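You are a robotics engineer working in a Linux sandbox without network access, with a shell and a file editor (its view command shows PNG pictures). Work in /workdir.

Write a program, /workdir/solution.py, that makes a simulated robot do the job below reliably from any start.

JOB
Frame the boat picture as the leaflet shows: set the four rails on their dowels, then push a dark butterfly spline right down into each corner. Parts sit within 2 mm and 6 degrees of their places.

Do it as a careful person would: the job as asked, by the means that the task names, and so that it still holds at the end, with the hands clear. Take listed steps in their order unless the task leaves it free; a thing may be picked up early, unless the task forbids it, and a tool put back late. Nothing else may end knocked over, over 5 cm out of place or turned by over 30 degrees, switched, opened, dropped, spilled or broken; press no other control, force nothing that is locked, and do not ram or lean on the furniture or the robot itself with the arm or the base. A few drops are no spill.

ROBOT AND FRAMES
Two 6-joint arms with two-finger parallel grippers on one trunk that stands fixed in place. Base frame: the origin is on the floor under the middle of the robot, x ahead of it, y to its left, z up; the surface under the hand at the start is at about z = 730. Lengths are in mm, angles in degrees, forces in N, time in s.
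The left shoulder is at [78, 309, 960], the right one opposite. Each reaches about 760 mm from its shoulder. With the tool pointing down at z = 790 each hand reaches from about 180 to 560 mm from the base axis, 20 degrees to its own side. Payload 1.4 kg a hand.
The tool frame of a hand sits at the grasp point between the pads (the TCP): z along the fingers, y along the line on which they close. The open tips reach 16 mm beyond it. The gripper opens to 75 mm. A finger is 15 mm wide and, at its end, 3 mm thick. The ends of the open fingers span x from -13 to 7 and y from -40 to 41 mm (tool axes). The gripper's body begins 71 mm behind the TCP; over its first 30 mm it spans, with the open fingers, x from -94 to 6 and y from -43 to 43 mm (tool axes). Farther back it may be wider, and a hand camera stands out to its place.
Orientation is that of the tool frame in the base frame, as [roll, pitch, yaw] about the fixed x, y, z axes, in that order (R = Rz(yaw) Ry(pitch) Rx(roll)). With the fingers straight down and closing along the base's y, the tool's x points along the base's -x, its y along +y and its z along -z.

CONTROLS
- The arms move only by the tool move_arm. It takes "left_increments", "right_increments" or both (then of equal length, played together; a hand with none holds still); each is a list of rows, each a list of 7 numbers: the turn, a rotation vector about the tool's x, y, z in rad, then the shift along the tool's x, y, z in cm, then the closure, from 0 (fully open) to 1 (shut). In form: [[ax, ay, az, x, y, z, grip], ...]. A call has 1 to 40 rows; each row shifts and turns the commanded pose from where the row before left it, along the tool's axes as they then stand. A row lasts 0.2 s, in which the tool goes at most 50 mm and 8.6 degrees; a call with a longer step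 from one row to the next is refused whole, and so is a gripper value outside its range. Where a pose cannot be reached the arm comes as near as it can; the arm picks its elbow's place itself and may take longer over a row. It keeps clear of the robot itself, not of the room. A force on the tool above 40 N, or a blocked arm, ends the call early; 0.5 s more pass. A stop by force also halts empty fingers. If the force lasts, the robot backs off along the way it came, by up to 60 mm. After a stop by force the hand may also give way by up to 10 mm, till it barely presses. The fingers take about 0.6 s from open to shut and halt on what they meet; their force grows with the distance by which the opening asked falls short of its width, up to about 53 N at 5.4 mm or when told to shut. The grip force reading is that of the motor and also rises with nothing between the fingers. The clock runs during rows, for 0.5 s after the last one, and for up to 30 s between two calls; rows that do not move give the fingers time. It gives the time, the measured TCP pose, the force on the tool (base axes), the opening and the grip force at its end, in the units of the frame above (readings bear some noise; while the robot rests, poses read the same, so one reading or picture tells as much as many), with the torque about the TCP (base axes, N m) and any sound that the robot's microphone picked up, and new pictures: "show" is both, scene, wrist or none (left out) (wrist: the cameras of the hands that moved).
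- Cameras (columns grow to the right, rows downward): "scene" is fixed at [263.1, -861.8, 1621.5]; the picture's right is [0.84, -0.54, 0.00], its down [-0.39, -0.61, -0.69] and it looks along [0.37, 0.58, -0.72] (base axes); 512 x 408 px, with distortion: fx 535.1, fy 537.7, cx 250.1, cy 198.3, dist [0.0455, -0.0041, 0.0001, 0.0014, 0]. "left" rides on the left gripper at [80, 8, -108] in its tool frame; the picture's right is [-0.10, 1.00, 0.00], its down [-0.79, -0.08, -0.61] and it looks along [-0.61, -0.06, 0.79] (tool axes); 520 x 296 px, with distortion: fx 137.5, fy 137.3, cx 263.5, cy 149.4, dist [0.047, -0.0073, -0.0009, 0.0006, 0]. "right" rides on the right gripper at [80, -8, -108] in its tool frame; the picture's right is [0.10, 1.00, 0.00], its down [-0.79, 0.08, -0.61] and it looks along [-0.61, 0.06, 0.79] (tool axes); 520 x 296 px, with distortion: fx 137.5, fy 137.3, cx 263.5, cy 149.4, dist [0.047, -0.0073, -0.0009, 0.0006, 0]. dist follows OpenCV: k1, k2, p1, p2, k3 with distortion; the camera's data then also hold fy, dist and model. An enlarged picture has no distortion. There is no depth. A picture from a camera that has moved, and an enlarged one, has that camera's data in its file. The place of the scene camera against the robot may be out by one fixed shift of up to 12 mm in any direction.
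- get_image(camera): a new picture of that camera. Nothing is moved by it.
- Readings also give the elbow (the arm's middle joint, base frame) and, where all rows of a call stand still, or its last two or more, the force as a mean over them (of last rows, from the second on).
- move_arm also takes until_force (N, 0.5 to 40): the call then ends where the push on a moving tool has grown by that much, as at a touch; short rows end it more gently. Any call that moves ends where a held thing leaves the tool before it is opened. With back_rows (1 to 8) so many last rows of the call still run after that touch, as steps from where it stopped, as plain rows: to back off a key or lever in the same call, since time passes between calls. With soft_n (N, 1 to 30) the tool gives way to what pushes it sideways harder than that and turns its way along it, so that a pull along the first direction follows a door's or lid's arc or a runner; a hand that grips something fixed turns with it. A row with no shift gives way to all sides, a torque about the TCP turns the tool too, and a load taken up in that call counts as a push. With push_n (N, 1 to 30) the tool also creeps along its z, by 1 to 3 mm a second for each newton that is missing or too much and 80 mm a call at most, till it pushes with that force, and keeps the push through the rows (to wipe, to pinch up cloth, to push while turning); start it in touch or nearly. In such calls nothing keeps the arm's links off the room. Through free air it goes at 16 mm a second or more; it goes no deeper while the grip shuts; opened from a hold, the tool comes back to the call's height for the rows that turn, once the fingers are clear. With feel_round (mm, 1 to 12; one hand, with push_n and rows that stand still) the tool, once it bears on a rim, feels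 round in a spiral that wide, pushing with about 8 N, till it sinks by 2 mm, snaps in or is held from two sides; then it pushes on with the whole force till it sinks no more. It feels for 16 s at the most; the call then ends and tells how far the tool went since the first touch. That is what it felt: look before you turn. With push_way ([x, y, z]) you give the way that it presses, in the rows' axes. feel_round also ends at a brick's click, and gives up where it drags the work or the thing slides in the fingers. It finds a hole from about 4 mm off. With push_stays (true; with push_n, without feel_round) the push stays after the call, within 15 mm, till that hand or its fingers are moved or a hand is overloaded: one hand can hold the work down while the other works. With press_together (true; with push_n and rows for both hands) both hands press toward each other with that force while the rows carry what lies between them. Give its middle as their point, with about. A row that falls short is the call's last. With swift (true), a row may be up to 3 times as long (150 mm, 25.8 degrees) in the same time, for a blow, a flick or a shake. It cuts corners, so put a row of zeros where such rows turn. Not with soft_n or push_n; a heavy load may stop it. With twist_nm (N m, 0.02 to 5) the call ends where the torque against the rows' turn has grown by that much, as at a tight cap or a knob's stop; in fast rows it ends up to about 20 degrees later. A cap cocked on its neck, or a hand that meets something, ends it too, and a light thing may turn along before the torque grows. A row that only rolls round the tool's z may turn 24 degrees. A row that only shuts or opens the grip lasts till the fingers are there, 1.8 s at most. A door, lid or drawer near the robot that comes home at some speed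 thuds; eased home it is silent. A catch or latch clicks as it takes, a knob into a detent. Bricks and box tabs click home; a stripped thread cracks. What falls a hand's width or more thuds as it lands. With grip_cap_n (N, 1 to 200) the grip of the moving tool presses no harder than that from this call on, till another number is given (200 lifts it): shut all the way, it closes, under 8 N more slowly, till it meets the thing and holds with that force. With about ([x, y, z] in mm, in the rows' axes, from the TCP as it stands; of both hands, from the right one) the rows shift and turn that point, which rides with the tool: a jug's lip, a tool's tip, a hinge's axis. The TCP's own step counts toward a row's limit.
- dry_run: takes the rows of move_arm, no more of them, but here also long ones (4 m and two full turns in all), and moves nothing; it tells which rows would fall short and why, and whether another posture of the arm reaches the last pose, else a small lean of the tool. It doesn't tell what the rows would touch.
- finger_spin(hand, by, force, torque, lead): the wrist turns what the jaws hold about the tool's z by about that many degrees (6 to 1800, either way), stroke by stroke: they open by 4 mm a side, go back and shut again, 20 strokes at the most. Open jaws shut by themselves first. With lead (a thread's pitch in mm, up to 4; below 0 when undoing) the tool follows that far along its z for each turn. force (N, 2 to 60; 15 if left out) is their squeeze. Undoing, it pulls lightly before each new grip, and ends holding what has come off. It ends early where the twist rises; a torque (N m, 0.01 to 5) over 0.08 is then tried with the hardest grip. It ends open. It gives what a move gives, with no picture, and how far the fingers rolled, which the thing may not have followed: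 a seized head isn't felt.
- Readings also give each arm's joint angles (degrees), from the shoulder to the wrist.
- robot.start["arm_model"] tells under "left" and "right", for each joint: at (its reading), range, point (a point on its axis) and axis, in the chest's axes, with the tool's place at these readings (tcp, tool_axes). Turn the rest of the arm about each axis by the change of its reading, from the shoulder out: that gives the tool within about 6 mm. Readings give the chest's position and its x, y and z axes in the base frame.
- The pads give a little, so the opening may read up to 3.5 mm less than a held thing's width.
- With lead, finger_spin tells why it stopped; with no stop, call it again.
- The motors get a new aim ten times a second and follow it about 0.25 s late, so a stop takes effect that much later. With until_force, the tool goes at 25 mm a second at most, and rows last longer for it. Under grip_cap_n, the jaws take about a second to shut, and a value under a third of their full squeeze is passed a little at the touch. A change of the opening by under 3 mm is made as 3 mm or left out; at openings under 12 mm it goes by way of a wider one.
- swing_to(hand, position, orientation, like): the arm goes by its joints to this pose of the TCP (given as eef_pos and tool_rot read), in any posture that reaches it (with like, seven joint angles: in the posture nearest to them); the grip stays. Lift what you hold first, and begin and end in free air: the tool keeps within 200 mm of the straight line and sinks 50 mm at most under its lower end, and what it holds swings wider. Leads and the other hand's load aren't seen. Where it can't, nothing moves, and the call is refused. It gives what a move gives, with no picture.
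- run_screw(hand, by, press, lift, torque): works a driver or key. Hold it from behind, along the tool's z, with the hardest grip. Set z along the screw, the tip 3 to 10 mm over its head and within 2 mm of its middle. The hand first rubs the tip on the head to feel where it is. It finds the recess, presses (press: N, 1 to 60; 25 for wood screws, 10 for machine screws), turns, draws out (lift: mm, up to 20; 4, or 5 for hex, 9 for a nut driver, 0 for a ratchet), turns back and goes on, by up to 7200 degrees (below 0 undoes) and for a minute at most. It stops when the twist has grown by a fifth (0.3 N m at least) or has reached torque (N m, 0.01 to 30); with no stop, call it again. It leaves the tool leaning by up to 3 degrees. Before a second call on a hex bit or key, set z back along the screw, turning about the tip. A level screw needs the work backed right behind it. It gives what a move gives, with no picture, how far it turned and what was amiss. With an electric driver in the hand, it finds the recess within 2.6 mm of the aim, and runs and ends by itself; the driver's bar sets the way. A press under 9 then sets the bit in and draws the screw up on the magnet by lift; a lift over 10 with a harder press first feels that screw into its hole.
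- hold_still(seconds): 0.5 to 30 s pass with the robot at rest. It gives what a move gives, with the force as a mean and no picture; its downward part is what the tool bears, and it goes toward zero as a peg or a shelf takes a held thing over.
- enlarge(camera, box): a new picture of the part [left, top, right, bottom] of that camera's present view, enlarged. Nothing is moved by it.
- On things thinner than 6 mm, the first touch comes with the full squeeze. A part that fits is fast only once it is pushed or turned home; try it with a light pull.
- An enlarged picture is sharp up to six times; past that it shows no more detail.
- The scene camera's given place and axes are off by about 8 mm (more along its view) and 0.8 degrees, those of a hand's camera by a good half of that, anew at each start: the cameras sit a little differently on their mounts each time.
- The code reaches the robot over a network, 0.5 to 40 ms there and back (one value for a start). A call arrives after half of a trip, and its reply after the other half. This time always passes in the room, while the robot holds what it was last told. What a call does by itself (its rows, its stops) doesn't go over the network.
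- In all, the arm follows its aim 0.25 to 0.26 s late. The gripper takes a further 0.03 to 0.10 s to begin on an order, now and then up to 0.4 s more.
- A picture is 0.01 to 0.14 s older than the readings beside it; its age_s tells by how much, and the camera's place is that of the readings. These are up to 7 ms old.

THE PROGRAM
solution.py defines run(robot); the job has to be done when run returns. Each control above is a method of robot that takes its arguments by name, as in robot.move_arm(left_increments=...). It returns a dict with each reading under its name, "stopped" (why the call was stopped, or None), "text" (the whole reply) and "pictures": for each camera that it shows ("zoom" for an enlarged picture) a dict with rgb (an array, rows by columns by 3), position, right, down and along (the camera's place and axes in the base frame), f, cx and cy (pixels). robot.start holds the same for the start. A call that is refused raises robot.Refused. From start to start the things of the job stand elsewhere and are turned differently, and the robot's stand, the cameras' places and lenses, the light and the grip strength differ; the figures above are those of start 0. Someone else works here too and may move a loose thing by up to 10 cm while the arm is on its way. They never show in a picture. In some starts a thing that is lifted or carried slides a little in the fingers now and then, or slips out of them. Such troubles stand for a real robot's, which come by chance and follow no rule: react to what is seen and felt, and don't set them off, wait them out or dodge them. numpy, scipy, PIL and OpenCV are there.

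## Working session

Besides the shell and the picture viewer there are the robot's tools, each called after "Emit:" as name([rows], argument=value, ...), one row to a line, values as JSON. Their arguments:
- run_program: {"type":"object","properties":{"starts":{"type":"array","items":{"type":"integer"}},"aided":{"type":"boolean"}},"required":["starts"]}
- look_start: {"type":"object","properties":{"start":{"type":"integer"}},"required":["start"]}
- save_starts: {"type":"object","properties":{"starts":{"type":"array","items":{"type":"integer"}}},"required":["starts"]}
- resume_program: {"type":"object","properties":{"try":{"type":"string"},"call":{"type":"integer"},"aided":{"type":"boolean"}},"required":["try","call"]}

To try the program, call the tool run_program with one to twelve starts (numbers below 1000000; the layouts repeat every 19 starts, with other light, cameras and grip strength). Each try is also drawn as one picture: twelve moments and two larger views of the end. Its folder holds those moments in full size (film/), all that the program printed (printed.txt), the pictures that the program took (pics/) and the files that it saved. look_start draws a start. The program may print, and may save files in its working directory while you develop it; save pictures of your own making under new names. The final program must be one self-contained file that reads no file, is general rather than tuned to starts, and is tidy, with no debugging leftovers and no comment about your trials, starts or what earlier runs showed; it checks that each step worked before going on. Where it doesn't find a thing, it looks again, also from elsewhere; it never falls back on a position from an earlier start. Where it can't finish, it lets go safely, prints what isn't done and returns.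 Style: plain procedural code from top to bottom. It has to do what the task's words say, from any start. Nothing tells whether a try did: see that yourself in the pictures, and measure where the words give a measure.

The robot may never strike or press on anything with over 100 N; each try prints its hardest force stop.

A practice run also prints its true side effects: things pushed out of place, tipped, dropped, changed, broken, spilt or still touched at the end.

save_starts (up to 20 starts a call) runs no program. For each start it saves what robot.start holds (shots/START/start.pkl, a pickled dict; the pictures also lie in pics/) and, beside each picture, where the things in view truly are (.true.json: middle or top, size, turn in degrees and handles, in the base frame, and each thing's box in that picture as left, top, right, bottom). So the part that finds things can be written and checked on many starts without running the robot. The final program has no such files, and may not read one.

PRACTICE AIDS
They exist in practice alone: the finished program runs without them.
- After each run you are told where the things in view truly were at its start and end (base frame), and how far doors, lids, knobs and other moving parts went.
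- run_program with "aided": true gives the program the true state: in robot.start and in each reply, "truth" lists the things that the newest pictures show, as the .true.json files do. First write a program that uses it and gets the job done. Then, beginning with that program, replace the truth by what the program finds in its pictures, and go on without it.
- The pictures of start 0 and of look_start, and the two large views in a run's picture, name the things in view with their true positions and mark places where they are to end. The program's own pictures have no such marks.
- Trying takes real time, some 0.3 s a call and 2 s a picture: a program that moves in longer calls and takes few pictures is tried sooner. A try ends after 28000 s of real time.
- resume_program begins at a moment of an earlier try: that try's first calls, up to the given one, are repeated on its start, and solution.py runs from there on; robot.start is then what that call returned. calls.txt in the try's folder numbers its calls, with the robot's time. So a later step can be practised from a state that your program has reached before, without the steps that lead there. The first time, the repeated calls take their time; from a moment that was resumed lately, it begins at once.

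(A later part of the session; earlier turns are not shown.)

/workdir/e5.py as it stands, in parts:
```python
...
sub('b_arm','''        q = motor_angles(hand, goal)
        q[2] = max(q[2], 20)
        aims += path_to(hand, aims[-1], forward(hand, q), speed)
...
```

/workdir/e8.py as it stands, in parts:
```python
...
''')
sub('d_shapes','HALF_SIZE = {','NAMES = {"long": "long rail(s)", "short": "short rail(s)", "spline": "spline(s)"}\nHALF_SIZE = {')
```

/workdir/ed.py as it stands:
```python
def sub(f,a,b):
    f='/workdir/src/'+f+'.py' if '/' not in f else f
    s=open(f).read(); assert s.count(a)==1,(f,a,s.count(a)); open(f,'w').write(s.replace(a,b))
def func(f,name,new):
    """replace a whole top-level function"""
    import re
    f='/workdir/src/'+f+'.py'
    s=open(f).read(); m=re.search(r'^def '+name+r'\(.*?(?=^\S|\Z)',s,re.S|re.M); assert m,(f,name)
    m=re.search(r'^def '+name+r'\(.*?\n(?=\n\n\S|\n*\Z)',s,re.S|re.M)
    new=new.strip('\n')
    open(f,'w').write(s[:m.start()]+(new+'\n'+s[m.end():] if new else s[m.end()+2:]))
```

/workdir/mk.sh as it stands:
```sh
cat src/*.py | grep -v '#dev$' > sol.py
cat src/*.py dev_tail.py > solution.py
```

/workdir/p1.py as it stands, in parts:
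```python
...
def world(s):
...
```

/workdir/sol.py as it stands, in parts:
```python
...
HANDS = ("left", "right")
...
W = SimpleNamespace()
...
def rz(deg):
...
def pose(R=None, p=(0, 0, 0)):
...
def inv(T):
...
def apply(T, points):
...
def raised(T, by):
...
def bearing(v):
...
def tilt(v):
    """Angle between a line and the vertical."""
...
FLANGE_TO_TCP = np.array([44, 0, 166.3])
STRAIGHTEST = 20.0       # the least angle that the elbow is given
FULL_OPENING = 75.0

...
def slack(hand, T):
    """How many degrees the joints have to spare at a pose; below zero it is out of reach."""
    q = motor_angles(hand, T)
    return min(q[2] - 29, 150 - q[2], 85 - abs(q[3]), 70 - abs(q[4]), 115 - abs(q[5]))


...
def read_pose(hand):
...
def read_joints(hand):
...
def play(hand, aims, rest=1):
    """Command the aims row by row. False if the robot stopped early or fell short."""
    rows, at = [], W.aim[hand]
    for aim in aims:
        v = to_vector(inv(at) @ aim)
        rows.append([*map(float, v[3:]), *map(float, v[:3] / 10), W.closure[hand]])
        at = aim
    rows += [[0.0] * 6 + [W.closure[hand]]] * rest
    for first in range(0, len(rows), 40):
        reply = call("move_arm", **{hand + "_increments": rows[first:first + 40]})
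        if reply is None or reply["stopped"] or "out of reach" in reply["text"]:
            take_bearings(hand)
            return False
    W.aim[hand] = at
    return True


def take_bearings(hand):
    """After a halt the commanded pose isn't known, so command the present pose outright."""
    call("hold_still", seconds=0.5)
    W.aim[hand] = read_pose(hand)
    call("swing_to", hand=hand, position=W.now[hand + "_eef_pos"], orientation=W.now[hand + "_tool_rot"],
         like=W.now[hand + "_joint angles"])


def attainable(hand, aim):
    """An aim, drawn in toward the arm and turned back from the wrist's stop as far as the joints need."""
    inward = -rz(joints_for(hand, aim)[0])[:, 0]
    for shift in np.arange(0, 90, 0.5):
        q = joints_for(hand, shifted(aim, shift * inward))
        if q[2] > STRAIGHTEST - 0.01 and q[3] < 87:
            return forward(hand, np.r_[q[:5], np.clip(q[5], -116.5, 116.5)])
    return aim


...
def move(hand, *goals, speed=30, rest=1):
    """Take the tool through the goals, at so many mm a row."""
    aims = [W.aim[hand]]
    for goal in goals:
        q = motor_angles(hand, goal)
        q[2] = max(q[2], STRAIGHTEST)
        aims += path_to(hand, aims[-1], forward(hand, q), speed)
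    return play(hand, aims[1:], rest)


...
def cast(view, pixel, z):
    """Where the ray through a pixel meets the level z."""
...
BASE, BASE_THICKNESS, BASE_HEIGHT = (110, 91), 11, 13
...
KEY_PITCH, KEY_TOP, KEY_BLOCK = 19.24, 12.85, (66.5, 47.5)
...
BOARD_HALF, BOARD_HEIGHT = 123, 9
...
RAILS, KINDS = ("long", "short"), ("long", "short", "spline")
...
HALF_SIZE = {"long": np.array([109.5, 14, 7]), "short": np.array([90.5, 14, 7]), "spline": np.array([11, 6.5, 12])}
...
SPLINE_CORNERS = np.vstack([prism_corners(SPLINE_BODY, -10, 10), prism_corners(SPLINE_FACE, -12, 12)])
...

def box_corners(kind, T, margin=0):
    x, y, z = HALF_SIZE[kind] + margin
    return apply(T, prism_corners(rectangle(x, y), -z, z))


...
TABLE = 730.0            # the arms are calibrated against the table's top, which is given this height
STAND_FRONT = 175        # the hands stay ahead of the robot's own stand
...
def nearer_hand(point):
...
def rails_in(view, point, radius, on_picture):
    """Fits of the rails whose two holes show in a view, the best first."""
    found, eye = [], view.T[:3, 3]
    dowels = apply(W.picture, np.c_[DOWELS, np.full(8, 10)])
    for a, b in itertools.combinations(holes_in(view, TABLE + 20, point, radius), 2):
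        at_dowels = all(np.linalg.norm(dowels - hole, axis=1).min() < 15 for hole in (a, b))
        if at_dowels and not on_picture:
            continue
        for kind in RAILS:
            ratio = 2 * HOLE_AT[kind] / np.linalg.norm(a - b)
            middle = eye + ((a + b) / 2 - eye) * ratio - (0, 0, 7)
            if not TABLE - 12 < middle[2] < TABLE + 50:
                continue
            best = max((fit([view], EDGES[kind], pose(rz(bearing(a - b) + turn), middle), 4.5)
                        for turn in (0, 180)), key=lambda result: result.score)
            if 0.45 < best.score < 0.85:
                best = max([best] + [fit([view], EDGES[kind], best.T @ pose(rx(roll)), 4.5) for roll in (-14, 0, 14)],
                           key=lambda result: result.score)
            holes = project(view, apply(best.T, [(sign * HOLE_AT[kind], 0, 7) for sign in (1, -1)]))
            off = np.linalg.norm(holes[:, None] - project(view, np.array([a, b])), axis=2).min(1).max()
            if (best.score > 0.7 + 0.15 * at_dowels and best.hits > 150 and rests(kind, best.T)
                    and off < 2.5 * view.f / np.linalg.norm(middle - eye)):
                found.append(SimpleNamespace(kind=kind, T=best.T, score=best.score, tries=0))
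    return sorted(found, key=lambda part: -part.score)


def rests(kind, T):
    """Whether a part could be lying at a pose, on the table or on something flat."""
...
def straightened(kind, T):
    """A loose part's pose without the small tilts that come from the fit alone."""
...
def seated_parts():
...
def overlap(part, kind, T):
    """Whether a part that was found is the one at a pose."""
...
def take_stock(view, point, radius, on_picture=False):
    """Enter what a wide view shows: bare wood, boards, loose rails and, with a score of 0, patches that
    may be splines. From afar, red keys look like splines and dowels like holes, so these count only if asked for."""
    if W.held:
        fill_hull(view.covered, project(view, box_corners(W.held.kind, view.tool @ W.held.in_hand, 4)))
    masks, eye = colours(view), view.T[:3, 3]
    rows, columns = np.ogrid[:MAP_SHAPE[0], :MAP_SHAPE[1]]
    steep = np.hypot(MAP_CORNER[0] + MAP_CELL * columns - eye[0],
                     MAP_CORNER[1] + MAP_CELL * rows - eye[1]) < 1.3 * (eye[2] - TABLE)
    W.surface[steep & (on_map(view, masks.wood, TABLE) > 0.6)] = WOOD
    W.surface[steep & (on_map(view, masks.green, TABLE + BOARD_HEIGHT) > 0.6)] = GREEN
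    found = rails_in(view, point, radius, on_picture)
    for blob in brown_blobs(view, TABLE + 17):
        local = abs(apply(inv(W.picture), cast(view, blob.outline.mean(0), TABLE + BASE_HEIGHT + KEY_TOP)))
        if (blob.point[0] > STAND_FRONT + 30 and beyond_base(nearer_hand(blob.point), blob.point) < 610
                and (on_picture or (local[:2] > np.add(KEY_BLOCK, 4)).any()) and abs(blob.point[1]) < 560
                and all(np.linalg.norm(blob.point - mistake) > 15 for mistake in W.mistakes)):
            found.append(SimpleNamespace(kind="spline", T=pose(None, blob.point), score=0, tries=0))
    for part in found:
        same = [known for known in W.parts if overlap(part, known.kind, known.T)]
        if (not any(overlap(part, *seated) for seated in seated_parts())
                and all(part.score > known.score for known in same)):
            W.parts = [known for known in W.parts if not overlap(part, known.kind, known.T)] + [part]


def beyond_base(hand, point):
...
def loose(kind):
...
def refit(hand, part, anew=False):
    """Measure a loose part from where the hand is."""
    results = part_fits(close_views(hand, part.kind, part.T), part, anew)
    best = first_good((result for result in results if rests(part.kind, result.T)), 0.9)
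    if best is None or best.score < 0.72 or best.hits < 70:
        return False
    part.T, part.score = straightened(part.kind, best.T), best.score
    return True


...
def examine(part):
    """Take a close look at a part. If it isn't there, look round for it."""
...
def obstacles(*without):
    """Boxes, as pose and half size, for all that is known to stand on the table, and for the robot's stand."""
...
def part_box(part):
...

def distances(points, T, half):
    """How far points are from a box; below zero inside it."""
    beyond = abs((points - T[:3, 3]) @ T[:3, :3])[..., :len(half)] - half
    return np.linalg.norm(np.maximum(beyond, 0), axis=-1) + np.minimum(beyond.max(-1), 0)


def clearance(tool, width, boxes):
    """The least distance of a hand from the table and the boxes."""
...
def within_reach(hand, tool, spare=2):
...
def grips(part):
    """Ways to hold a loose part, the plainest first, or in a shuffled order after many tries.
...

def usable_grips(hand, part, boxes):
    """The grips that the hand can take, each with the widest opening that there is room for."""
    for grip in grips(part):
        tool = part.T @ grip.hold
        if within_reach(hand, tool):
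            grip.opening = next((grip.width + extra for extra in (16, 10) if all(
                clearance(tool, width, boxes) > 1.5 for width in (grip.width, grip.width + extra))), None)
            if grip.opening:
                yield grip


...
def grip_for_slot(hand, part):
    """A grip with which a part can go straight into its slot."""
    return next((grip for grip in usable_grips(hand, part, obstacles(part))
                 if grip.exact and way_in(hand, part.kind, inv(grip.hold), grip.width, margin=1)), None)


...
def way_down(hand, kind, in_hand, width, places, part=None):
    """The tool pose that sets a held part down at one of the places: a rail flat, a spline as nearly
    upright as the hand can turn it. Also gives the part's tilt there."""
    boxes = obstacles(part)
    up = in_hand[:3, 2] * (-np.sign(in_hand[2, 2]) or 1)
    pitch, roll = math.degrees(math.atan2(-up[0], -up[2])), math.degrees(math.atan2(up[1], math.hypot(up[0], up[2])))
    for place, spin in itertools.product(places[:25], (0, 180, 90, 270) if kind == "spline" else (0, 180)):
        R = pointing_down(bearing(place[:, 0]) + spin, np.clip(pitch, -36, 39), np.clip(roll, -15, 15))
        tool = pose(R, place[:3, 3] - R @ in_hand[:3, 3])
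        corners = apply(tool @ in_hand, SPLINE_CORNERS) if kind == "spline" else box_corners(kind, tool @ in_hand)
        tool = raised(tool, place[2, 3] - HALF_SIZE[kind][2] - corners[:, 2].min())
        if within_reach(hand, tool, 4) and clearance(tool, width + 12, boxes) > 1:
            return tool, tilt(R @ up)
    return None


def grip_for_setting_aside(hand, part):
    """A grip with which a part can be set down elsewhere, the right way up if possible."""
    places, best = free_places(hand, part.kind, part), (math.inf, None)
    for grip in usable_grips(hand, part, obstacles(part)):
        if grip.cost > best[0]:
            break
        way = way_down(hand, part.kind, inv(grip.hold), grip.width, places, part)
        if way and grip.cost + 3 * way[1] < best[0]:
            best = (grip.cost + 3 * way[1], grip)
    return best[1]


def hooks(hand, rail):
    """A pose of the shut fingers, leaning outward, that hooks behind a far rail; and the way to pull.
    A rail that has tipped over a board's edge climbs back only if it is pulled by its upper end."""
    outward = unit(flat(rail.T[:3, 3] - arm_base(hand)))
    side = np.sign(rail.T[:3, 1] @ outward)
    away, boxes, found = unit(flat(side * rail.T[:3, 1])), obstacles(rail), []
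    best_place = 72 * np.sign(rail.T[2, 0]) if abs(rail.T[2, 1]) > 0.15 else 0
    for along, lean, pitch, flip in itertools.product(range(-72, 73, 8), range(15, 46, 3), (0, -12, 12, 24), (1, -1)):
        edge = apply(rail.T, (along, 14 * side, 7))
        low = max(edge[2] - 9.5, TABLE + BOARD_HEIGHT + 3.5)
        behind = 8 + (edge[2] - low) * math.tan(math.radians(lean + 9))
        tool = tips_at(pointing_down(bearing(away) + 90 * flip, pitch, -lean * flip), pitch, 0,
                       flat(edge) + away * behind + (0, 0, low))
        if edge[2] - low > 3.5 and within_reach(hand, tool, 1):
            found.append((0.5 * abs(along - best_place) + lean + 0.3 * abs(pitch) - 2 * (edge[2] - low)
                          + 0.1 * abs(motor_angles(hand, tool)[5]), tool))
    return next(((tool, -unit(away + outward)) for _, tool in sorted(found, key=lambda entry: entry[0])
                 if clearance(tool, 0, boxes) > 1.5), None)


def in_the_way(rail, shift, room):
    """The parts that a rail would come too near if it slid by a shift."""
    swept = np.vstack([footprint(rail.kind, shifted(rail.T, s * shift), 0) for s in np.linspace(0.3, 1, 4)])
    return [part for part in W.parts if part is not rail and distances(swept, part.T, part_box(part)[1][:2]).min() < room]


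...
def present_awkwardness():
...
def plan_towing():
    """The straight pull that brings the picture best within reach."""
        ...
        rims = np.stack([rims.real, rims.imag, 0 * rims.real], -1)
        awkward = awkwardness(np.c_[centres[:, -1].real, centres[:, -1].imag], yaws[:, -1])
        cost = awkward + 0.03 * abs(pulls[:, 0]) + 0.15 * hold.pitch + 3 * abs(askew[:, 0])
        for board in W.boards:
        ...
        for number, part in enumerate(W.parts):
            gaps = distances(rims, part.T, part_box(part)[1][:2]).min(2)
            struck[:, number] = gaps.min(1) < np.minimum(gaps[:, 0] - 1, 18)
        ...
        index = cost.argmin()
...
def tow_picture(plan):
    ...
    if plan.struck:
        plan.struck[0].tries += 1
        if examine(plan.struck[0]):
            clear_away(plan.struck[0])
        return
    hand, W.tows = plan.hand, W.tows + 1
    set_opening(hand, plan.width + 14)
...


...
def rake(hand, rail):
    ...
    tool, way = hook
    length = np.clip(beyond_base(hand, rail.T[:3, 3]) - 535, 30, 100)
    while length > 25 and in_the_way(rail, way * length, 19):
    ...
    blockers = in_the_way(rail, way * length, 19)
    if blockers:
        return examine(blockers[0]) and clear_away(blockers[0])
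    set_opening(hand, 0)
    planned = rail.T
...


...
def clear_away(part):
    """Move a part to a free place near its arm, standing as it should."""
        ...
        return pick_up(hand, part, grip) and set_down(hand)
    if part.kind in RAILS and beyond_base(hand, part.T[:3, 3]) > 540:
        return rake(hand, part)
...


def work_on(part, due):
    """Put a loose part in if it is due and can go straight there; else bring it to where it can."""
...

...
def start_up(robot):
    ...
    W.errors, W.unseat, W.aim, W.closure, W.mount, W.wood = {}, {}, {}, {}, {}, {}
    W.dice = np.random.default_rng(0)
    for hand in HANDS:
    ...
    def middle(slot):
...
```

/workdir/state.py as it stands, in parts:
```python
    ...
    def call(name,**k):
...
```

View /workdir/v/a.png

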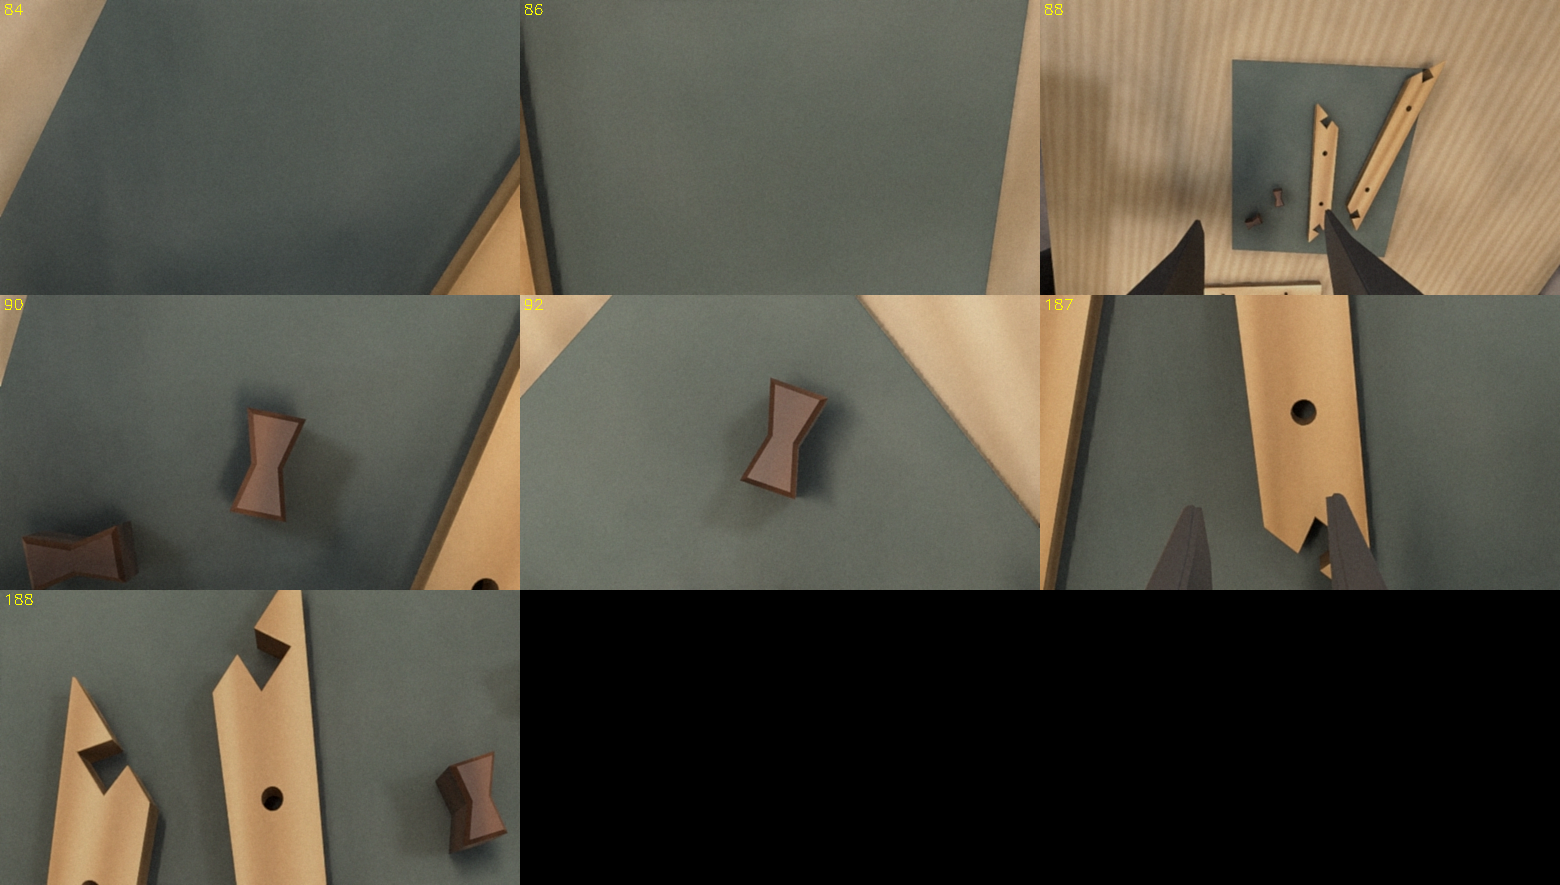

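```bash
cd /workdir; cat > e12.py <<'E'
from ed import *
sub('b_arm','STRAIGHTEST = 20.0       # the least angle that the elbow is given\n','STRAIGHTEST = 36.0       # the least angle that the elbow is given; a straighter arm stops on false forces\n')
sub('b_arm','return min(q[2] - 29, 150','return min(q[2] - W.straightest[hand] - 1, 150')
func('b_arm','take_bearings','''def take_bearings(hand):
    """After a halt the commanded pose isn't known, so command a pose outright, with the elbow well bent."""
    elbow = read_joints(hand)[2]
    if W.now["stopped"] and elbow < W.straightest[hand] + 1:
        W.straightest[hand] = float(np.clip(elbow + 4, W.straightest[hand], STRAIGHTEST + 8))
    call("hold_still", seconds=0.5)
    W.aim[hand] = attainable(hand, read_pose(hand))
    reply = call("swing_to", hand=hand, position=W.aim[hand][:3, 3].tolist(), orientation=W.now[hand + "_tool_rot"],
                 like=W.now[hand + "_joint angles"])
    if reply is None or reply["stopped"]:
        W.aim[hand] = read_pose(hand)
''')
sub('b_arm','if W.now["stopped"] and elbow','if W.now.get("stopped") and elbow')
sub('b_arm','if q[2] > STRAIGHTEST - 0.01 and q[3] < 87:','if q[2] > W.straightest[hand] - 0.01 and q[3] < 87:')
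sub('b_arm','q[2] = max(q[2], STRAIGHTEST)','q[2] = max(q[2], 20)')
sub('z_run','    W.dice =','    W.straightest = dict.fromkeys(HANDS, STRAIGHTEST)\n    W.dice =')
# duplicates and ghosts
sub('f_find','''if (best.score > 0.7 + 0.15 * at_dowels and best.hits > 150 and rests(kind, best.T)''','''if (best.score > 0.73 + 0.12 * at_dowels and best.hits > 150 and rests(kind, best.T)''')
sub('f_find','''            if not TABLE - 12 < middle[2] < TABLE + 50:''','''            if not TABLE - 12 < middle[2] < TABLE + 50 or beyond_base(nearer_hand(middle), middle) > 700:''')
sub('f_find','''        local = abs(apply(inv(W.picture), cast(view, blob.outline.mean(0), TABLE + BASE_HEIGHT + KEY_TOP)))
        if (blob.point[0] > STAND_FRONT + 30 and beyond_base(nearer_hand(blob.point), blob.point) < 610
                and (on_picture or (local[:2] > np.add(KEY_BLOCK, 4)).any()) and abs(blob.point[1]) < 560
                and all(np.linalg.norm(blob.point - mistake) > 15 for mistake in W.mistakes)):
''','''        pixel = blob.outline.mean(0)
        local = abs(apply(inv(W.picture), cast(view, pixel, TABLE + BASE_HEIGHT + KEY_TOP)))
        if (blob.point[0] > STAND_FRONT + 30 and beyond_base(nearer_hand(blob.point), blob.point) < 610
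                and (on_picture or (local[:2] > np.add(KEY_BLOCK, 4)).any()) and abs(blob.point[1]) < 535
                and all(np.linalg.norm(cast(view, pixel, place[2]) - place) > 15 for place in explained)):
''')
sub('f_find','''    found = rails_in(view, point, radius, on_picture)
''','''    found = rails_in(view, point, radius, on_picture)
    explained = W.mistakes + [part.T[:3, 3] for part in loose("spline")]
    explained += [raised(T, 7)[:3, 3] for kind, T in seated_parts() if kind == "spline"]
''')
sub('f_find','''    part.T, part.score = straightened(part.kind, best.T), best.score
''','''    part.T, part.score = straightened(part.kind, best.T), best.score
    W.parts = [known for known in W.parts if known is part or not overlap(part, known.kind, known.T)]
''')
# ground boxes
sub('g_plan','''def distances(points, T, half):''','''def ground_box(part):
    """The rectangle that a part covers, seen from above."""
    return pose(rz(bearing(part.T[:, 0])), part.T[:3, 3]), HALF_SIZE[part.kind][:2] if part.kind in RAILS else (12, 12)


def distances(points, T, half):''')
sub('g_plan','distances(swept, part.T, part_box(part)[1][:2]).min()','distances(swept, *ground_box(part)).min()')
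sub('g_plan','distances(rims, part.T, part_box(part)[1][:2]).min(2)','distances(rims, *ground_box(part)).min(2)')
func('g_plan','usable_grips','''def sunk(part):
    """By how much a part seems to lie below its ground, which shows the arm's error in height there."""
    on_board = any(distances(part.T[:3, 3], board, (BOARD_HALF - 8,) * 2) < 0 for board in W.boards)
    return max(TABLE + BOARD_HEIGHT * on_board - corners_of(part.kind, part.T)[:, 2].min(), 0)


def usable_grips(hand, part):
    """The grips that the hand can take, each with the widest opening that there is room for.
    After many tries the fingers may graze what stands beside the part."""
    boxes, error, room = obstacles(part), sunk(part), np.clip(5 - 0.6 * part.tries, -3, 1.5)
    for grip in grips(part):
        tool = part.T @ grip.hold
        if within_reach(hand, tool):
            grip.opening = next((grip.width + extra for extra in (16, 10) if all(
                clearance(raised(tool, error), width, boxes) > room for width in (grip.width, grip.width + extra))), None)
            if grip.opening:
                yield grip
''')
sub('g_plan','usable_grips(hand, part, obstacles(part))\n                 if','usable_grips(hand, part)\n                 if')
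sub('g_plan','for grip in usable_grips(hand, part, obstacles(part)):','for grip in usable_grips(hand, part):')
sub('g_plan','''        corners = apply(tool @ in_hand, SPLINE_CORNERS) if kind == "spline" else box_corners(kind, tool @ in_hand)
        tool = raised(tool, place[2, 3] - HALF_SIZE[kind][2] - corners[:, 2].min())''','''        tool = raised(tool, place[2, 3] - HALF_SIZE[kind][2] - corners_of(kind, tool @ in_hand)[:, 2].min())''')
sub('d_shapes','''def box_corners(kind, T, margin=0):''','''def corners_of(kind, T):
    return apply(T, SPLINE_CORNERS) if kind == "spline" else box_corners(kind, T)


def box_corners(kind, T, margin=0):''')
sub('g_plan','''    best_place = 72 * np.sign(rail.T[2, 0]) if abs(rail.T[2, 1]) > 0.15 else 0
''','''    best_place, error = 72 * np.sign(rail.T[2, 0]) * (tilt(rail.T[:3, 2]) > 2.5), sunk(rail)
''')
sub('g_plan','low = max(edge[2] - 9.5, TABLE + BOARD_HEIGHT + 3.5)','low = max(edge[2] - 9.5, TABLE + BOARD_HEIGHT + 3.5 - error)')
sub('g_plan','if clearance(tool, 0, boxes) > 1.5), None)','if clearance(raised(tool, error), 0, boxes) > 1.5), None)')
sub('h_do','''    if blockers:
        return examine(blockers[0]) and clear_away(blockers[0])
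''','''    if blockers:
        return clear_one_of(blockers)
''')
sub('h_do','''        plan.struck[0].tries += 1
        if examine(plan.struck[0]):
            clear_away(plan.struck[0])
        return
''','''        clear_one_of(plan.struck)
        return
''')
sub('h_do','''def work_on(part, due):''','''def clear_one_of(parts):
    part = min(parts, key=lambda part: part.tries)
    part.tries += 1
    return examine(part) and clear_away(part)


def work_on(part, due):''')
sub('h_do','beyond_base(hand, part.T[:3, 3]) > 540','beyond_base(hand, part.T[:3, 3]) > 525')
sub('h_do','beyond_base(hand, rail.T[:3, 3]) - 535','beyond_base(hand, rail.T[:3, 3]) - 525')
E
python e12.py; sh mk.sh; cat > p3.py <<'E'
from p1 import *
S.ECHO=False
for s in range(19):
    world(s); t0=time.time();out=[]
    for k in range(9):
        if present_awkwardness()<15: break
        pl=plan_towing()
        if pl is None or pl.gain<6: out.append('stop');break
        if pl.struck:
            q=pl.struck[0];out.append('clear '+q.kind+('' if grip_for_setting_aside(nearer_hand(q.T[:3,3]),q) else '!!'));W.parts=[p for p in W.parts if p is not q];continue
        pull=pl.pull*min(1,(150-2*pl.pitch)/np.linalg.norm(pl.pull)); st=apply(W.picture,pl.handle)
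        y0=bearing(W.picture[:,0]);ask=(bearing(pl.handle)+y0-bearing(pull)+180)%360-180
        y=y0-ask+2*math.degrees(math.atan(math.tan(math.radians(ask/2))*math.exp(-np.linalg.norm(pull)/220)))
        W.picture=pose(rz(y),st+pull-rz(y)@pl.handle);out.append(pl.hand[0]+str(pl.pitch))
    o=[]
    for p in W.parts:
        h=nearer_hand(p.T[:3,3])
        g=grip_for_slot(h,p)
        if g: o.append(f'{p.kind[:2]}:in({g.cost:.0f})');continue
        g=grip_for_setting_aside(h,p)
        if g: o.append(f'{p.kind[:2]}:aside({g.cost:.0f})');continue
        k=hooks(h,p) if p.kind in RAILS else None
        o.append(f'{p.kind[:2]}:hook({tilt(k[0][:3,2]):.0f},{apply(inv(p.T),k[0][:3,3])[0]:.0f})' if k else f'{p.kind[:2]}:NONE')
    print(s,*out,'awk',round(present_awkwardness()),'|',*o,flush=True)
E
python p3.py
```

```text
0 r12 r0 awk 7 | lo:hook(18,2) sh:in(0) sp:in(0) sp:in(0) lo:aside(16) sh:in(0) sp:in(0) sp:in(0)
1 r6 l0 awk -14 | lo:hook(30,2) sh:in(0) sp:in(0) sp:in(0) lo:hook(24,-2) sh:in(0) sp:in(0) sp:in(0)
2 l36 l24 r30 r12 l0 awk 5 | lo:hook(36,2) sh:in(0) sp:in(0) sp:in(0) lo:aside(23) sh:in(0) sp:in(0) sp:in(0)
3 clear spline l0 l0 awk 7 | lo:aside(17) sh:in(0) sp:in(0) sp:in(0) lo:aside(12) sh:in(0) sp:in(0)
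4 l12 l0 awk 9 | lo:hook(18,-2) sh:in(0) sp:in(0) sp:in(0) lo:hook(18,-3) sh:in(0) sp:in(0) sp:in(0)
5 r0 awk -10 | lo:aside(17) sh:aside(0) sp:in(0) sp:in(0) lo:aside(9) sh:in(0) sp:in(0) sp:in(0)
6 l12 l0 awk -16 | lo:in(6) sh:in(0) sp:in(0) sp:in(0) lo:aside(26) sh:in(0) sp:in(0) sp:in(0)
7 l0 r0 awk 9 | lo:aside(12) sh:in(0) sp:in(0) sp:in(0) lo:hook(18,2) sh:in(0) sp:aside(10) sp:in(0)
8 r30 r12 l0 awk -15 | lo:aside(11) sh:in(0) sp:in(0) sp:in(0) lo:in(11) sh:in(0) sp:in(0) sp:in(0)
9 l12 l0 awk 5 | lo:aside(15) sh:in(0) sp:in(0) sp:aside(10) lo:aside(9) sh:in(2) sp:in(0) sp:in(0)
10 l0 l0 awk 7 | lo:aside(17) sh:in(2) sp:in(0) sp:in(0) lo:aside(32) sh:in(0) sp:in(12) sp:in(0)
11 clear spline l18 r6 l0 awk 2 | lo:hook(30,3) sh:in(0) sp:in(0) sp:in(0) lo:aside(12) sh:in(0) sp:in(0)
12 clear spline r12 l0 awk 4 | lo:hook(24,-2) sh:in(4) sp:in(0) sp:in(0) lo:hook(24,2) sh:in(0) sp:in(0)
13 r6 l0 awk 5 | lo:aside(10) sh:in(0) sp:in(0) sp:in(0) lo:aside(16) sh:in(0) sp:in(0) sp:in(0)
14 l12 l0 awk 3 | lo:hook(27,-2) sh:in(0) sp:in(0) sp:in(0) lo:aside(8) sh:in(0) sp:in(0) sp:in(0)
15 l36 l24 l0 awk -5 | lo:aside(19) sh:in(2) sp:in(0) sp:in(0) lo:hook(24,-2) sh:in(0) sp:in(0) sp:in(0)
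16 l18 l0 awk 4 | lo:aside(25) sh:in(6) sp:aside(20) sp:in(0) lo:hook(30,-2) sh:aside(2) sp:in(0) sp:in(0)
17 l12 l0 awk 2 | lo:hook(21,-2) sh:in(0) sp:in(0) sp:in(0) lo:hook(18,3) sh:in(0) sp:in(0) sp:in(0)
18 l36 l24 r0 l0 awk -13 | lo:hook(30,3) sh:in(0) sp:in(0) sp:in(0) lo:aside(36) sh:in(4) sp:in(0) sp:in(0)
```

```bash
cd /workdir; cp solution.py ver/017.py
```

```text
(no output)
```

Emit:
run_program(starts=[45,39,48,32,37,31])

```text
start 45: the program ran to its end; ended at 902 s after 725 calls; force stops 0; side effects: none; picture: runs/017_start45/film.png
truly, at the start (base frame, mm): boat picture middle [501.0, 116.0, 744.0], turned -165.0 degrees; long rail middle [604.0, 444.0, 746.0], turned 82.0 degrees; short rail middle [534.0, 393.0, 746.0], turned -77.0 degrees; butterfly spline middle [455.0, 410.0, 751.0], turned -70.0 degrees; butterfly spline middle [455.0, 315.0, 751.0], turned -141.0 degrees; long rail middle [628.0, -190.0, 746.0], turned 90.0 degrees; short rail middle [558.0, -202.0, 746.0], turned -82.0 degrees; butterfly spline middle [409.0, -91.0, 736.0], turned -93.0 degrees; butterfly spline middle [479.0, -185.0, 751.0], turned 179.0 degrees; right rail board middle [548.0, -190.0, 734.0], turned -90.0 degrees; left rail board middle [528.0, 402.0, 734.0], turned -80.0 degrees
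truly, at the end (base frame, mm): boat picture middle [382.0, 38.0, 744.0], turned -176.0 degrees; long rail middle [377.0, 115.0, 751.0], turned -177.0 degrees; short rail middle [478.0, 44.0, 751.0], turned 94.0 degrees; butterfly spline middle [470.0, 117.0, 756.0], turned -41.0 degrees; butterfly spline middle [285.0, 107.0, 756.0], turned -131.0 degrees; long rail middle [387.0, -39.0, 751.0], turned 3.0 degrees; short rail middle [286.0, 32.0, 751.0], turned -86.0 degrees; butterfly spline middle [481.0, -30.0, 756.0], turned -131.0 degrees; butterfly spline middle [294.0, -42.0, 756.0], turned -41.0 degrees; left rail board middle [528.0, 402.0, 734.0], turned -80.0 degrees; right rail board middle [548.0, -190.0, 734.0], turned -90.0 degrees
The picture is framed.
calls 726 cpu 38 t 902.3

start 39: the program ran to its end; ended at 1054 s after 920 calls; force stops 0; side effects: none; picture: runs/017_start39/film.png
truly, at the start (base frame, mm): boat picture middle [552.0, 42.0, 744.0], turned 86.0 degrees; long rail middle [665.0, 442.0, 744.0], turned -59.0 degrees; short rail middle [538.0, 368.0, 746.0], turned -86.0 degrees; butterfly spline middle [463.0, 397.0, 751.0], turned -79.0 degrees; butterfly spline middle [415.0, 333.0, 751.0], turned 113.0 degrees; long rail middle [661.0, -296.0, 744.0], turned 103.0 degrees; short rail middle [518.0, -257.0, 746.0], turned -92.0 degrees; butterfly spline middle [440.0, -154.0, 751.0], turned 65.0 degrees; butterfly spline middle [447.0, -318.0, 751.0], turned -171.0 degrees; left rail board middle [533.0, 378.0, 734.0], turned -89.0 degrees; right rail board middle [530.0, -264.0, 734.0], turned -89.0 degrees
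truly, at the end (base frame, mm): boat picture middle [391.0, 39.0, 744.0], turned 96.0 degrees; long rail middle [468.0, 47.0, 751.0], turned 96.0 degrees; short rail middle [381.0, 135.0, 751.0], turned -174.0 degrees; butterfly spline middle [455.0, 139.0, 756.0], turned -39.0 degrees; butterfly spline middle [307.0, 124.0, 756.0], turned 51.0 degrees; long rail middle [314.0, 31.0, 751.0], turned -84.0 degrees; short rail middle [401.0, -56.0, 751.0], turned 6.0 degrees; butterfly spline middle [474.0, -45.0, 756.0], turned 51.0 degrees; butterfly spline middle [327.0, -61.0, 756.0], turned -39.0 degrees; left rail board middle [533.0, 378.0, 734.0], turned -89.0 degrees; right rail board middle [530.0, -264.0, 734.0], turned -89.0 degrees
The picture is framed.
calls 921 cpu 44 t 1054.2

start 48: the program ran to its end; ended at 834 s after 683 calls; force stops 0; side effects: none; picture: runs/017_start48/film.png
truly, at the start (base frame, mm): boat picture middle [533.0, 29.0, 744.0], turned 154.0 degrees; long rail middle [669.0, 407.0, 746.0], turned 51.0 degrees; short rail middle [554.0, 322.0, 746.0], turned -86.0 degrees; butterfly spline middle [460.0, 413.0, 751.0], turned 161.0 degrees; butterfly spline middle [472.0, 286.0, 751.0], turned -36.0 degrees; long rail middle [655.0, -287.0, 746.0], turned -70.0 degrees; short rail middle [547.0, -247.0, 746.0], turned 93.0 degrees; butterfly spline middle [412.0, -140.0, 741.0], turned 84.0 degrees; butterfly spline middle [472.0, -277.0, 751.0], turned -5.0 degrees; left rail board middle [548.0, 332.0, 734.0], turned -89.0 degrees; right rail board middle [542.0, -257.0, 734.0], turned -90.0 degrees
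truly, at the end (base frame, mm): boat picture middle [384.0, -21.0, 744.0], turned 177.0 degrees; long rail middle [388.0, 56.0, 751.0], turned 177.0 degrees; short rail middle [288.0, -15.0, 751.0], turned -93.0 degrees; butterfly spline middle [295.0, 59.0, 756.0], turned 42.0 degrees; butterfly spline middle [482.0, 47.0, 756.0], turned 132.0 degrees; long rail middle [379.0, -98.0, 751.0], turned -3.0 degrees; short rail middle [480.0, -27.0, 751.0], turned 86.0 degrees; butterfly spline middle [472.0, -100.0, 756.0], turned 41.0 degrees; butterfly spline middle [286.0, -89.0, 756.0], turned -48.0 degrees; left rail board middle [548.0, 332.0, 734.0], turned -89.0 degrees; right rail board middle [542.0, -257.0, 734.0], turned -90.0 degrees
The picture is framed.
calls 684 cpu 38 t 834.4

start 32: the program ran to its end; ended at 904 s after 781 calls; force stops 0; side effects: none; picture: runs/017_start32/film.png
truly, at the start (base frame, mm): boat picture middle [563.0, 27.0, 744.0], turned 10.0 degrees; long rail middle [663.0, 367.0, 745.0], turned -23.0 degrees; short rail middle [538.0, 322.0, 746.0], turned -76.0 degrees; butterfly spline middle [428.0, 327.0, 751.0], turned -164.0 degrees; butterfly spline middle [455.0, 194.0, 751.0], turned -49.0 degrees; long rail middle [617.0, -268.0, 746.0], turned 77.0 degrees; short rail middle [546.0, -241.0, 746.0], turned 80.0 degrees; butterfly spline middle [460.0, -133.0, 751.0], turned 9.0 degrees; butterfly spline middle [466.0, -254.0, 751.0], turned -18.0 degrees; left rail board middle [532.0, 331.0, 734.0], turned -79.0 degrees; right rail board middle [539.0, -250.0, 734.0], turned -103.0 degrees
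truly, at the end (base frame, mm): boat picture middle [382.0, 3.0, 744.0], turned 16.0 degrees; long rail middle [360.0, 77.0, 751.0], turned -164.0 degrees; short rail middle [474.0, 29.0, 751.0], turned 106.0 degrees; butterfly spline middle [272.0, 48.0, 756.0], turned -118.0 degrees; butterfly spline middle [451.0, 99.0, 756.0], turned -29.0 degrees; long rail middle [403.0, -71.0, 751.0], turned 16.0 degrees; short rail middle [289.0, -23.0, 751.0], turned -74.0 degrees; butterfly spline middle [312.0, -94.0, 756.0], turned 151.0 degrees; butterfly spline middle [492.0, -43.0, 756.0], turned -120.0 degrees; left rail board middle [532.0, 331.0, 734.0], turned -79.0 degrees; right rail board middle [539.0, -250.0, 734.0], turned -103.0 degrees
The picture is framed.
calls 782 cpu 42 t 904.1

start 37: the program ran to its end; ended at 937 s after 733 calls; force stops 0; side effects: none; picture: runs/017_start37/film.png
truly, at the start (base frame, mm): boat picture middle [693.0, -18.0, 744.0], turned -88.0 degrees; long rail middle [677.0, 291.0, 746.0], turned -87.0 degrees; short rail middle [567.0, 291.0, 746.0], turned -100.0 degrees; butterfly spline middle [434.0, 299.0, 742.0], turned -65.0 degrees; butterfly spline middle [485.0, 142.0, 742.0], turned 34.0 degrees; long rail middle [654.0, -383.0, 746.0], turned -118.0 degrees; short rail middle [592.0, -309.0, 746.0], turned 80.0 degrees; butterfly spline middle [498.0, -226.0, 751.0], turned -119.0 degrees; butterfly spline middle [512.0, -322.0, 751.0], turned -18.0 degrees; left rail board middle [597.0, 286.0, 734.0], turned -87.0 degrees; right rail board middle [585.0, -318.0, 734.0], turned -103.0 degrees
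truly, at the end (base frame, mm): boat picture middle [372.0, 22.0, 744.0], turned -81.0 degrees; long rail middle [447.0, 33.0, 751.0], turned 99.0 degrees; short rail middle [357.0, 117.0, 751.0], turned -171.0 degrees; butterfly spline middle [430.0, 125.0, 756.0], turned -36.0 degrees; butterfly spline middle [284.0, 103.0, 756.0], turned 54.0 degrees; long rail middle [295.0, 10.0, 751.0], turned -81.0 degrees; short rail middle [386.0, -73.0, 751.0], turned 9.0 degrees; butterfly spline middle [312.0, -81.0, 756.0], turned -36.0 degrees; butterfly spline middle [459.0, -59.0, 756.0], turned -127.0 degrees; right rail board middle [585.0, -318.0, 734.0], turned -103.0 degrees; left rail board middle [597.0, 286.0, 734.0], turned -87.0 degrees
The picture is framed.
calls 734 cpu 43 t 937.4

start 31: the program ran to its end; ended at 1008 s after 794 calls; force stops 0; side effects: none; picture: runs/017_start31/film.png
truly, at the start (base frame, mm): boat picture middle [612.0, -2.0, 744.0], turned -161.0 degrees; long rail middle [656.0, 335.0, 746.0], turned -90.0 degrees; short rail middle [581.0, 325.0, 746.0], turned -87.0 degrees; butterfly spline middle [511.0, 411.0, 751.0], turned -176.0 degrees; butterfly spline middle [467.0, 297.0, 751.0], turned 81.0 degrees; long rail middle [656.0, -278.0, 746.0], turned 89.0 degrees; short rail middle [575.0, -237.0, 746.0], turned 101.0 degrees; butterfly spline middle [382.0, -104.0, 742.0], turned 34.0 degrees; butterfly spline middle [410.0, -297.0, 742.0], turned -13.0 degrees; right rail board middle [576.0, -277.0, 734.0], turned -91.0 degrees; left rail board middle [576.0, 335.0, 734.0], turned -90.0 degrees
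truly, at the end (base frame, mm): boat picture middle [375.0, -4.0, 744.0], turned 172.0 degrees; long rail middle [385.0, 72.0, 751.0], turned 172.0 degrees; short rail middle [279.0, 9.0, 751.0], turned -98.0 degrees; butterfly spline middle [293.0, 83.0, 756.0], turned -143.0 degrees; butterfly spline middle [477.0, 56.0, 756.0], turned 127.0 degrees; long rail middle [364.0, -80.0, 751.0], turned -8.0 degrees; short rail middle [470.0, -17.0, 751.0], turned 82.0 degrees; butterfly spline middle [458.0, -89.0, 756.0], turned 37.0 degrees; butterfly spline middle [272.0, -64.0, 756.0], turned -53.0 degrees; left rail board middle [576.0, 335.0, 734.0], turned -90.0 degrees; right rail board middle [575.0, -277.0, 734.0], turned -90.0 degrees
The picture is framed.
calls 795 cpu 53 t 1007.6
```

View /workdir/runs/017_start37/film.png

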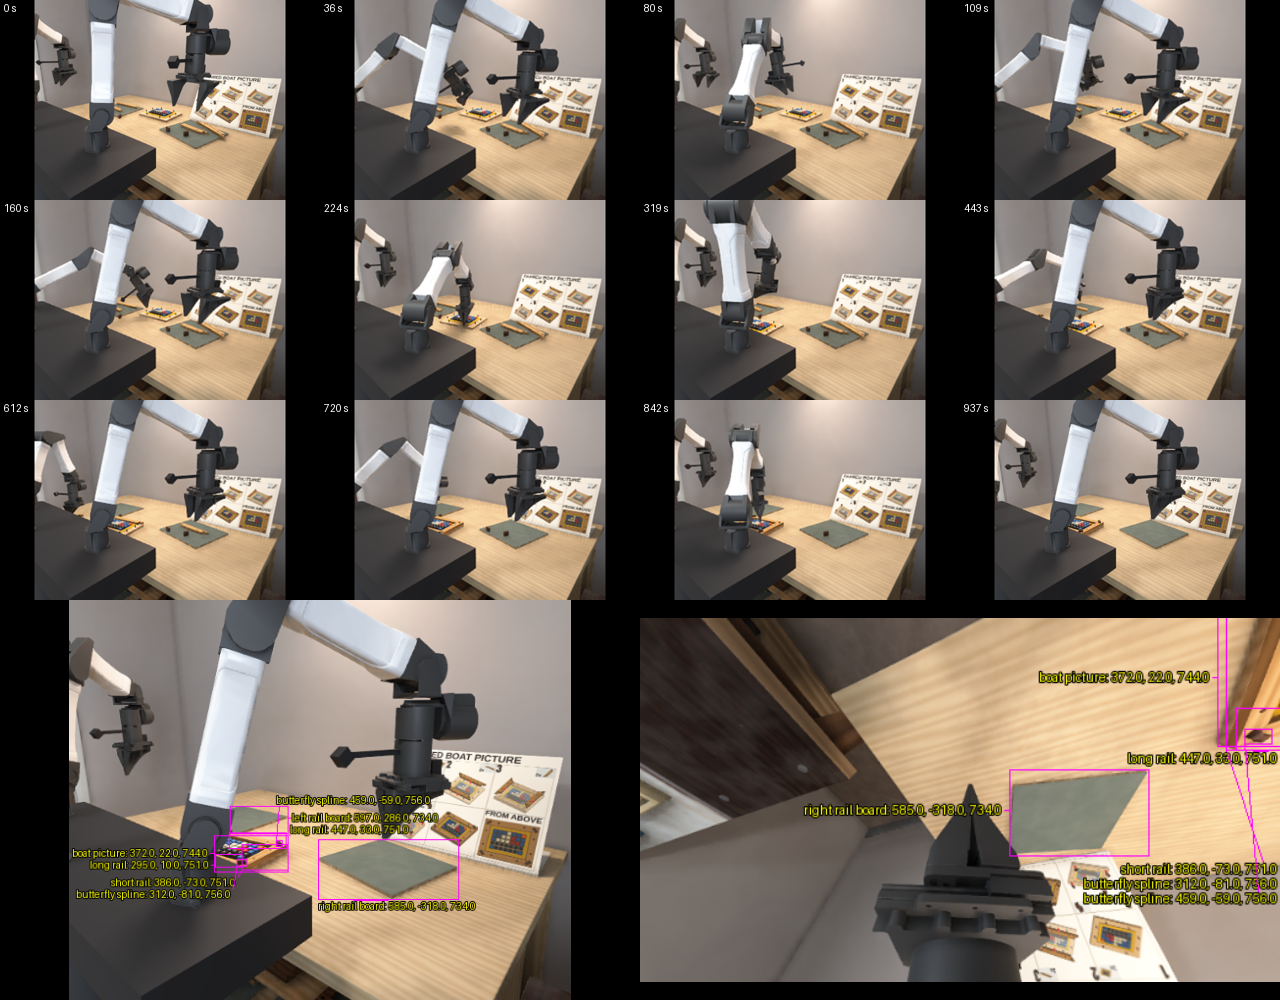

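```bash
cd /workdir; ls runs/017_start37 runs/017_start37/film; head -c 600 runs/017_start37/printed.txt; tail -3 runs/017_start37/calls.txt | cut -c1-200; cat > dg.py <<'E'
"""dg.py RUN: per start, counts of the notable events"""
import sys,glob,re,collections
for d in sorted(glob.glob(f'runs/{int(sys.argv[1]):03d}_*')):
    N=[l.split() for l in open(d+'/notes.txt')]
    c=collections.Counter()
    for l in N:
        w=l[1]
        if w in('tow','rake','pick','survey','LOST','HALTED','STOPPED','inspect'): c[w]+=1
        elif w=='put': c['put '+l[3]]+=1
        elif w=='set': c['set']+=1
        elif w=='line': c['line']+=1
        elif w=='refit' and (l[3]=='None' or float(l[3].strip('[,'))<0.72): c['badfit']+=1
    print(d[9:],dict(c))
E
python dg.py 17; python dg.py 15
```

```text
runs/017_start37:
calls.txt
film
film.png
log.pkl
notes.txt
pics
printed.txt
solution.py

runs/017_start37/film:
00_0s.png
01_36s.png
02_80s.png
03_109s.png
04_160s.png
05_224s.png
06_319s.png
07_443s.png
08_612s.png
09_720s.png
10_842s.png
11_937s.png
The picture is framed.
calls 734 cpu 43 t 937.4
731 933.6 s enlarge
732 933.7 s enlarge
733 937.4 s move_arm
start31 {'survey': 1, 'tow': 4, 'pick': 12, 'set': 4, 'rake': 4, 'put long': 2, 'line': 60, 'inspect': 20, 'put short': 2, 'put spline': 4}
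start32 {'survey': 1, 'tow': 3, 'pick': 10, 'set': 2, 'put long': 2, 'line': 73, 'inspect': 22, 'put short': 4, 'put spline': 6}
start37 {'survey': 1, 'tow': 4, 'rake': 3, 'pick': 11, 'set': 2, 'put long': 2, 'line': 43, 'inspect': 20, 'STOPPED': 1, 'HALTED': 1, 'LOST': 1, 'put short': 2, 'put spline': 4}
start39 {'survey': 1, 'tow': 4, 'pick': 15, 'set': 4, 'rake': 2, 'put long': 3, 'STOPPED': 1, 'HALTED': 1, 'LOST': 1, 'line': 71, 'inspect': 20, 'put short': 5, 'put spline': 4}
start45 {'survey': 1, 'tow': 5, 'pick': 10, 'put long': 2, 'line': 43, 'inspect': 20, 'badfit': 1, 'rake': 2, 'set': 2, 'put short': 2, 'put spline': 4}
start48 {'survey': 1, 'tow': 2, 'pick': 11, 'set': 3, 'put long': 2, 'line': 51, 'inspect': 20, 'put short': 2, 'put spline': 4}
start35 {'survey': 1, 'tow': 3, 'pick': 14, 'set': 4, 'put long': 2, 'line': 83, 'inspect': 20, 'rake': 3, 'STOPPED': 2, 'HALTED': 1, 'badfit': 1, 'put short': 3, 'put spline': 11}
start39 {'badfit': 39, 'survey': 3, 'tow': 9, 'rake': 6, 'pick': 32, 'set': 3, 'put long': 2, 'line': 14, 'inspect': 2, 'STOPPED': 32, 'HALTED': 42, 'LOST': 1}
start40 {'survey': 2, 'tow': 5, 'rake': 3, 'pick': 10, 'set': 2, 'put long': 3, 'line': 66, 'inspect': 20, 'put short': 3, 'put spline': 5}
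start41 {'survey': 1, 'tow': 4, 'pick': 13, 'set': 4, 'put long': 2, 'line': 98, 'inspect': 20, 'badfit': 3, 'put short': 7, 'put spline': 7}
start45 {'badfit': 15, 'survey': 1, 'tow': 5, 'rake': 45, 'pick': 8, 'STOPPED': 17, 'HALTED': 12, 'set': 1, 'put long': 1, 'line': 7, 'inspect': 1}
start49 {'survey': 3, 'tow': 5, 'rake': 3, 'pick': 13, 'set': 5, 'put long': 2, 'line': 104, 'inspect': 10, 'badfit': 7, 'put short': 5, 'put spline': 3}
```

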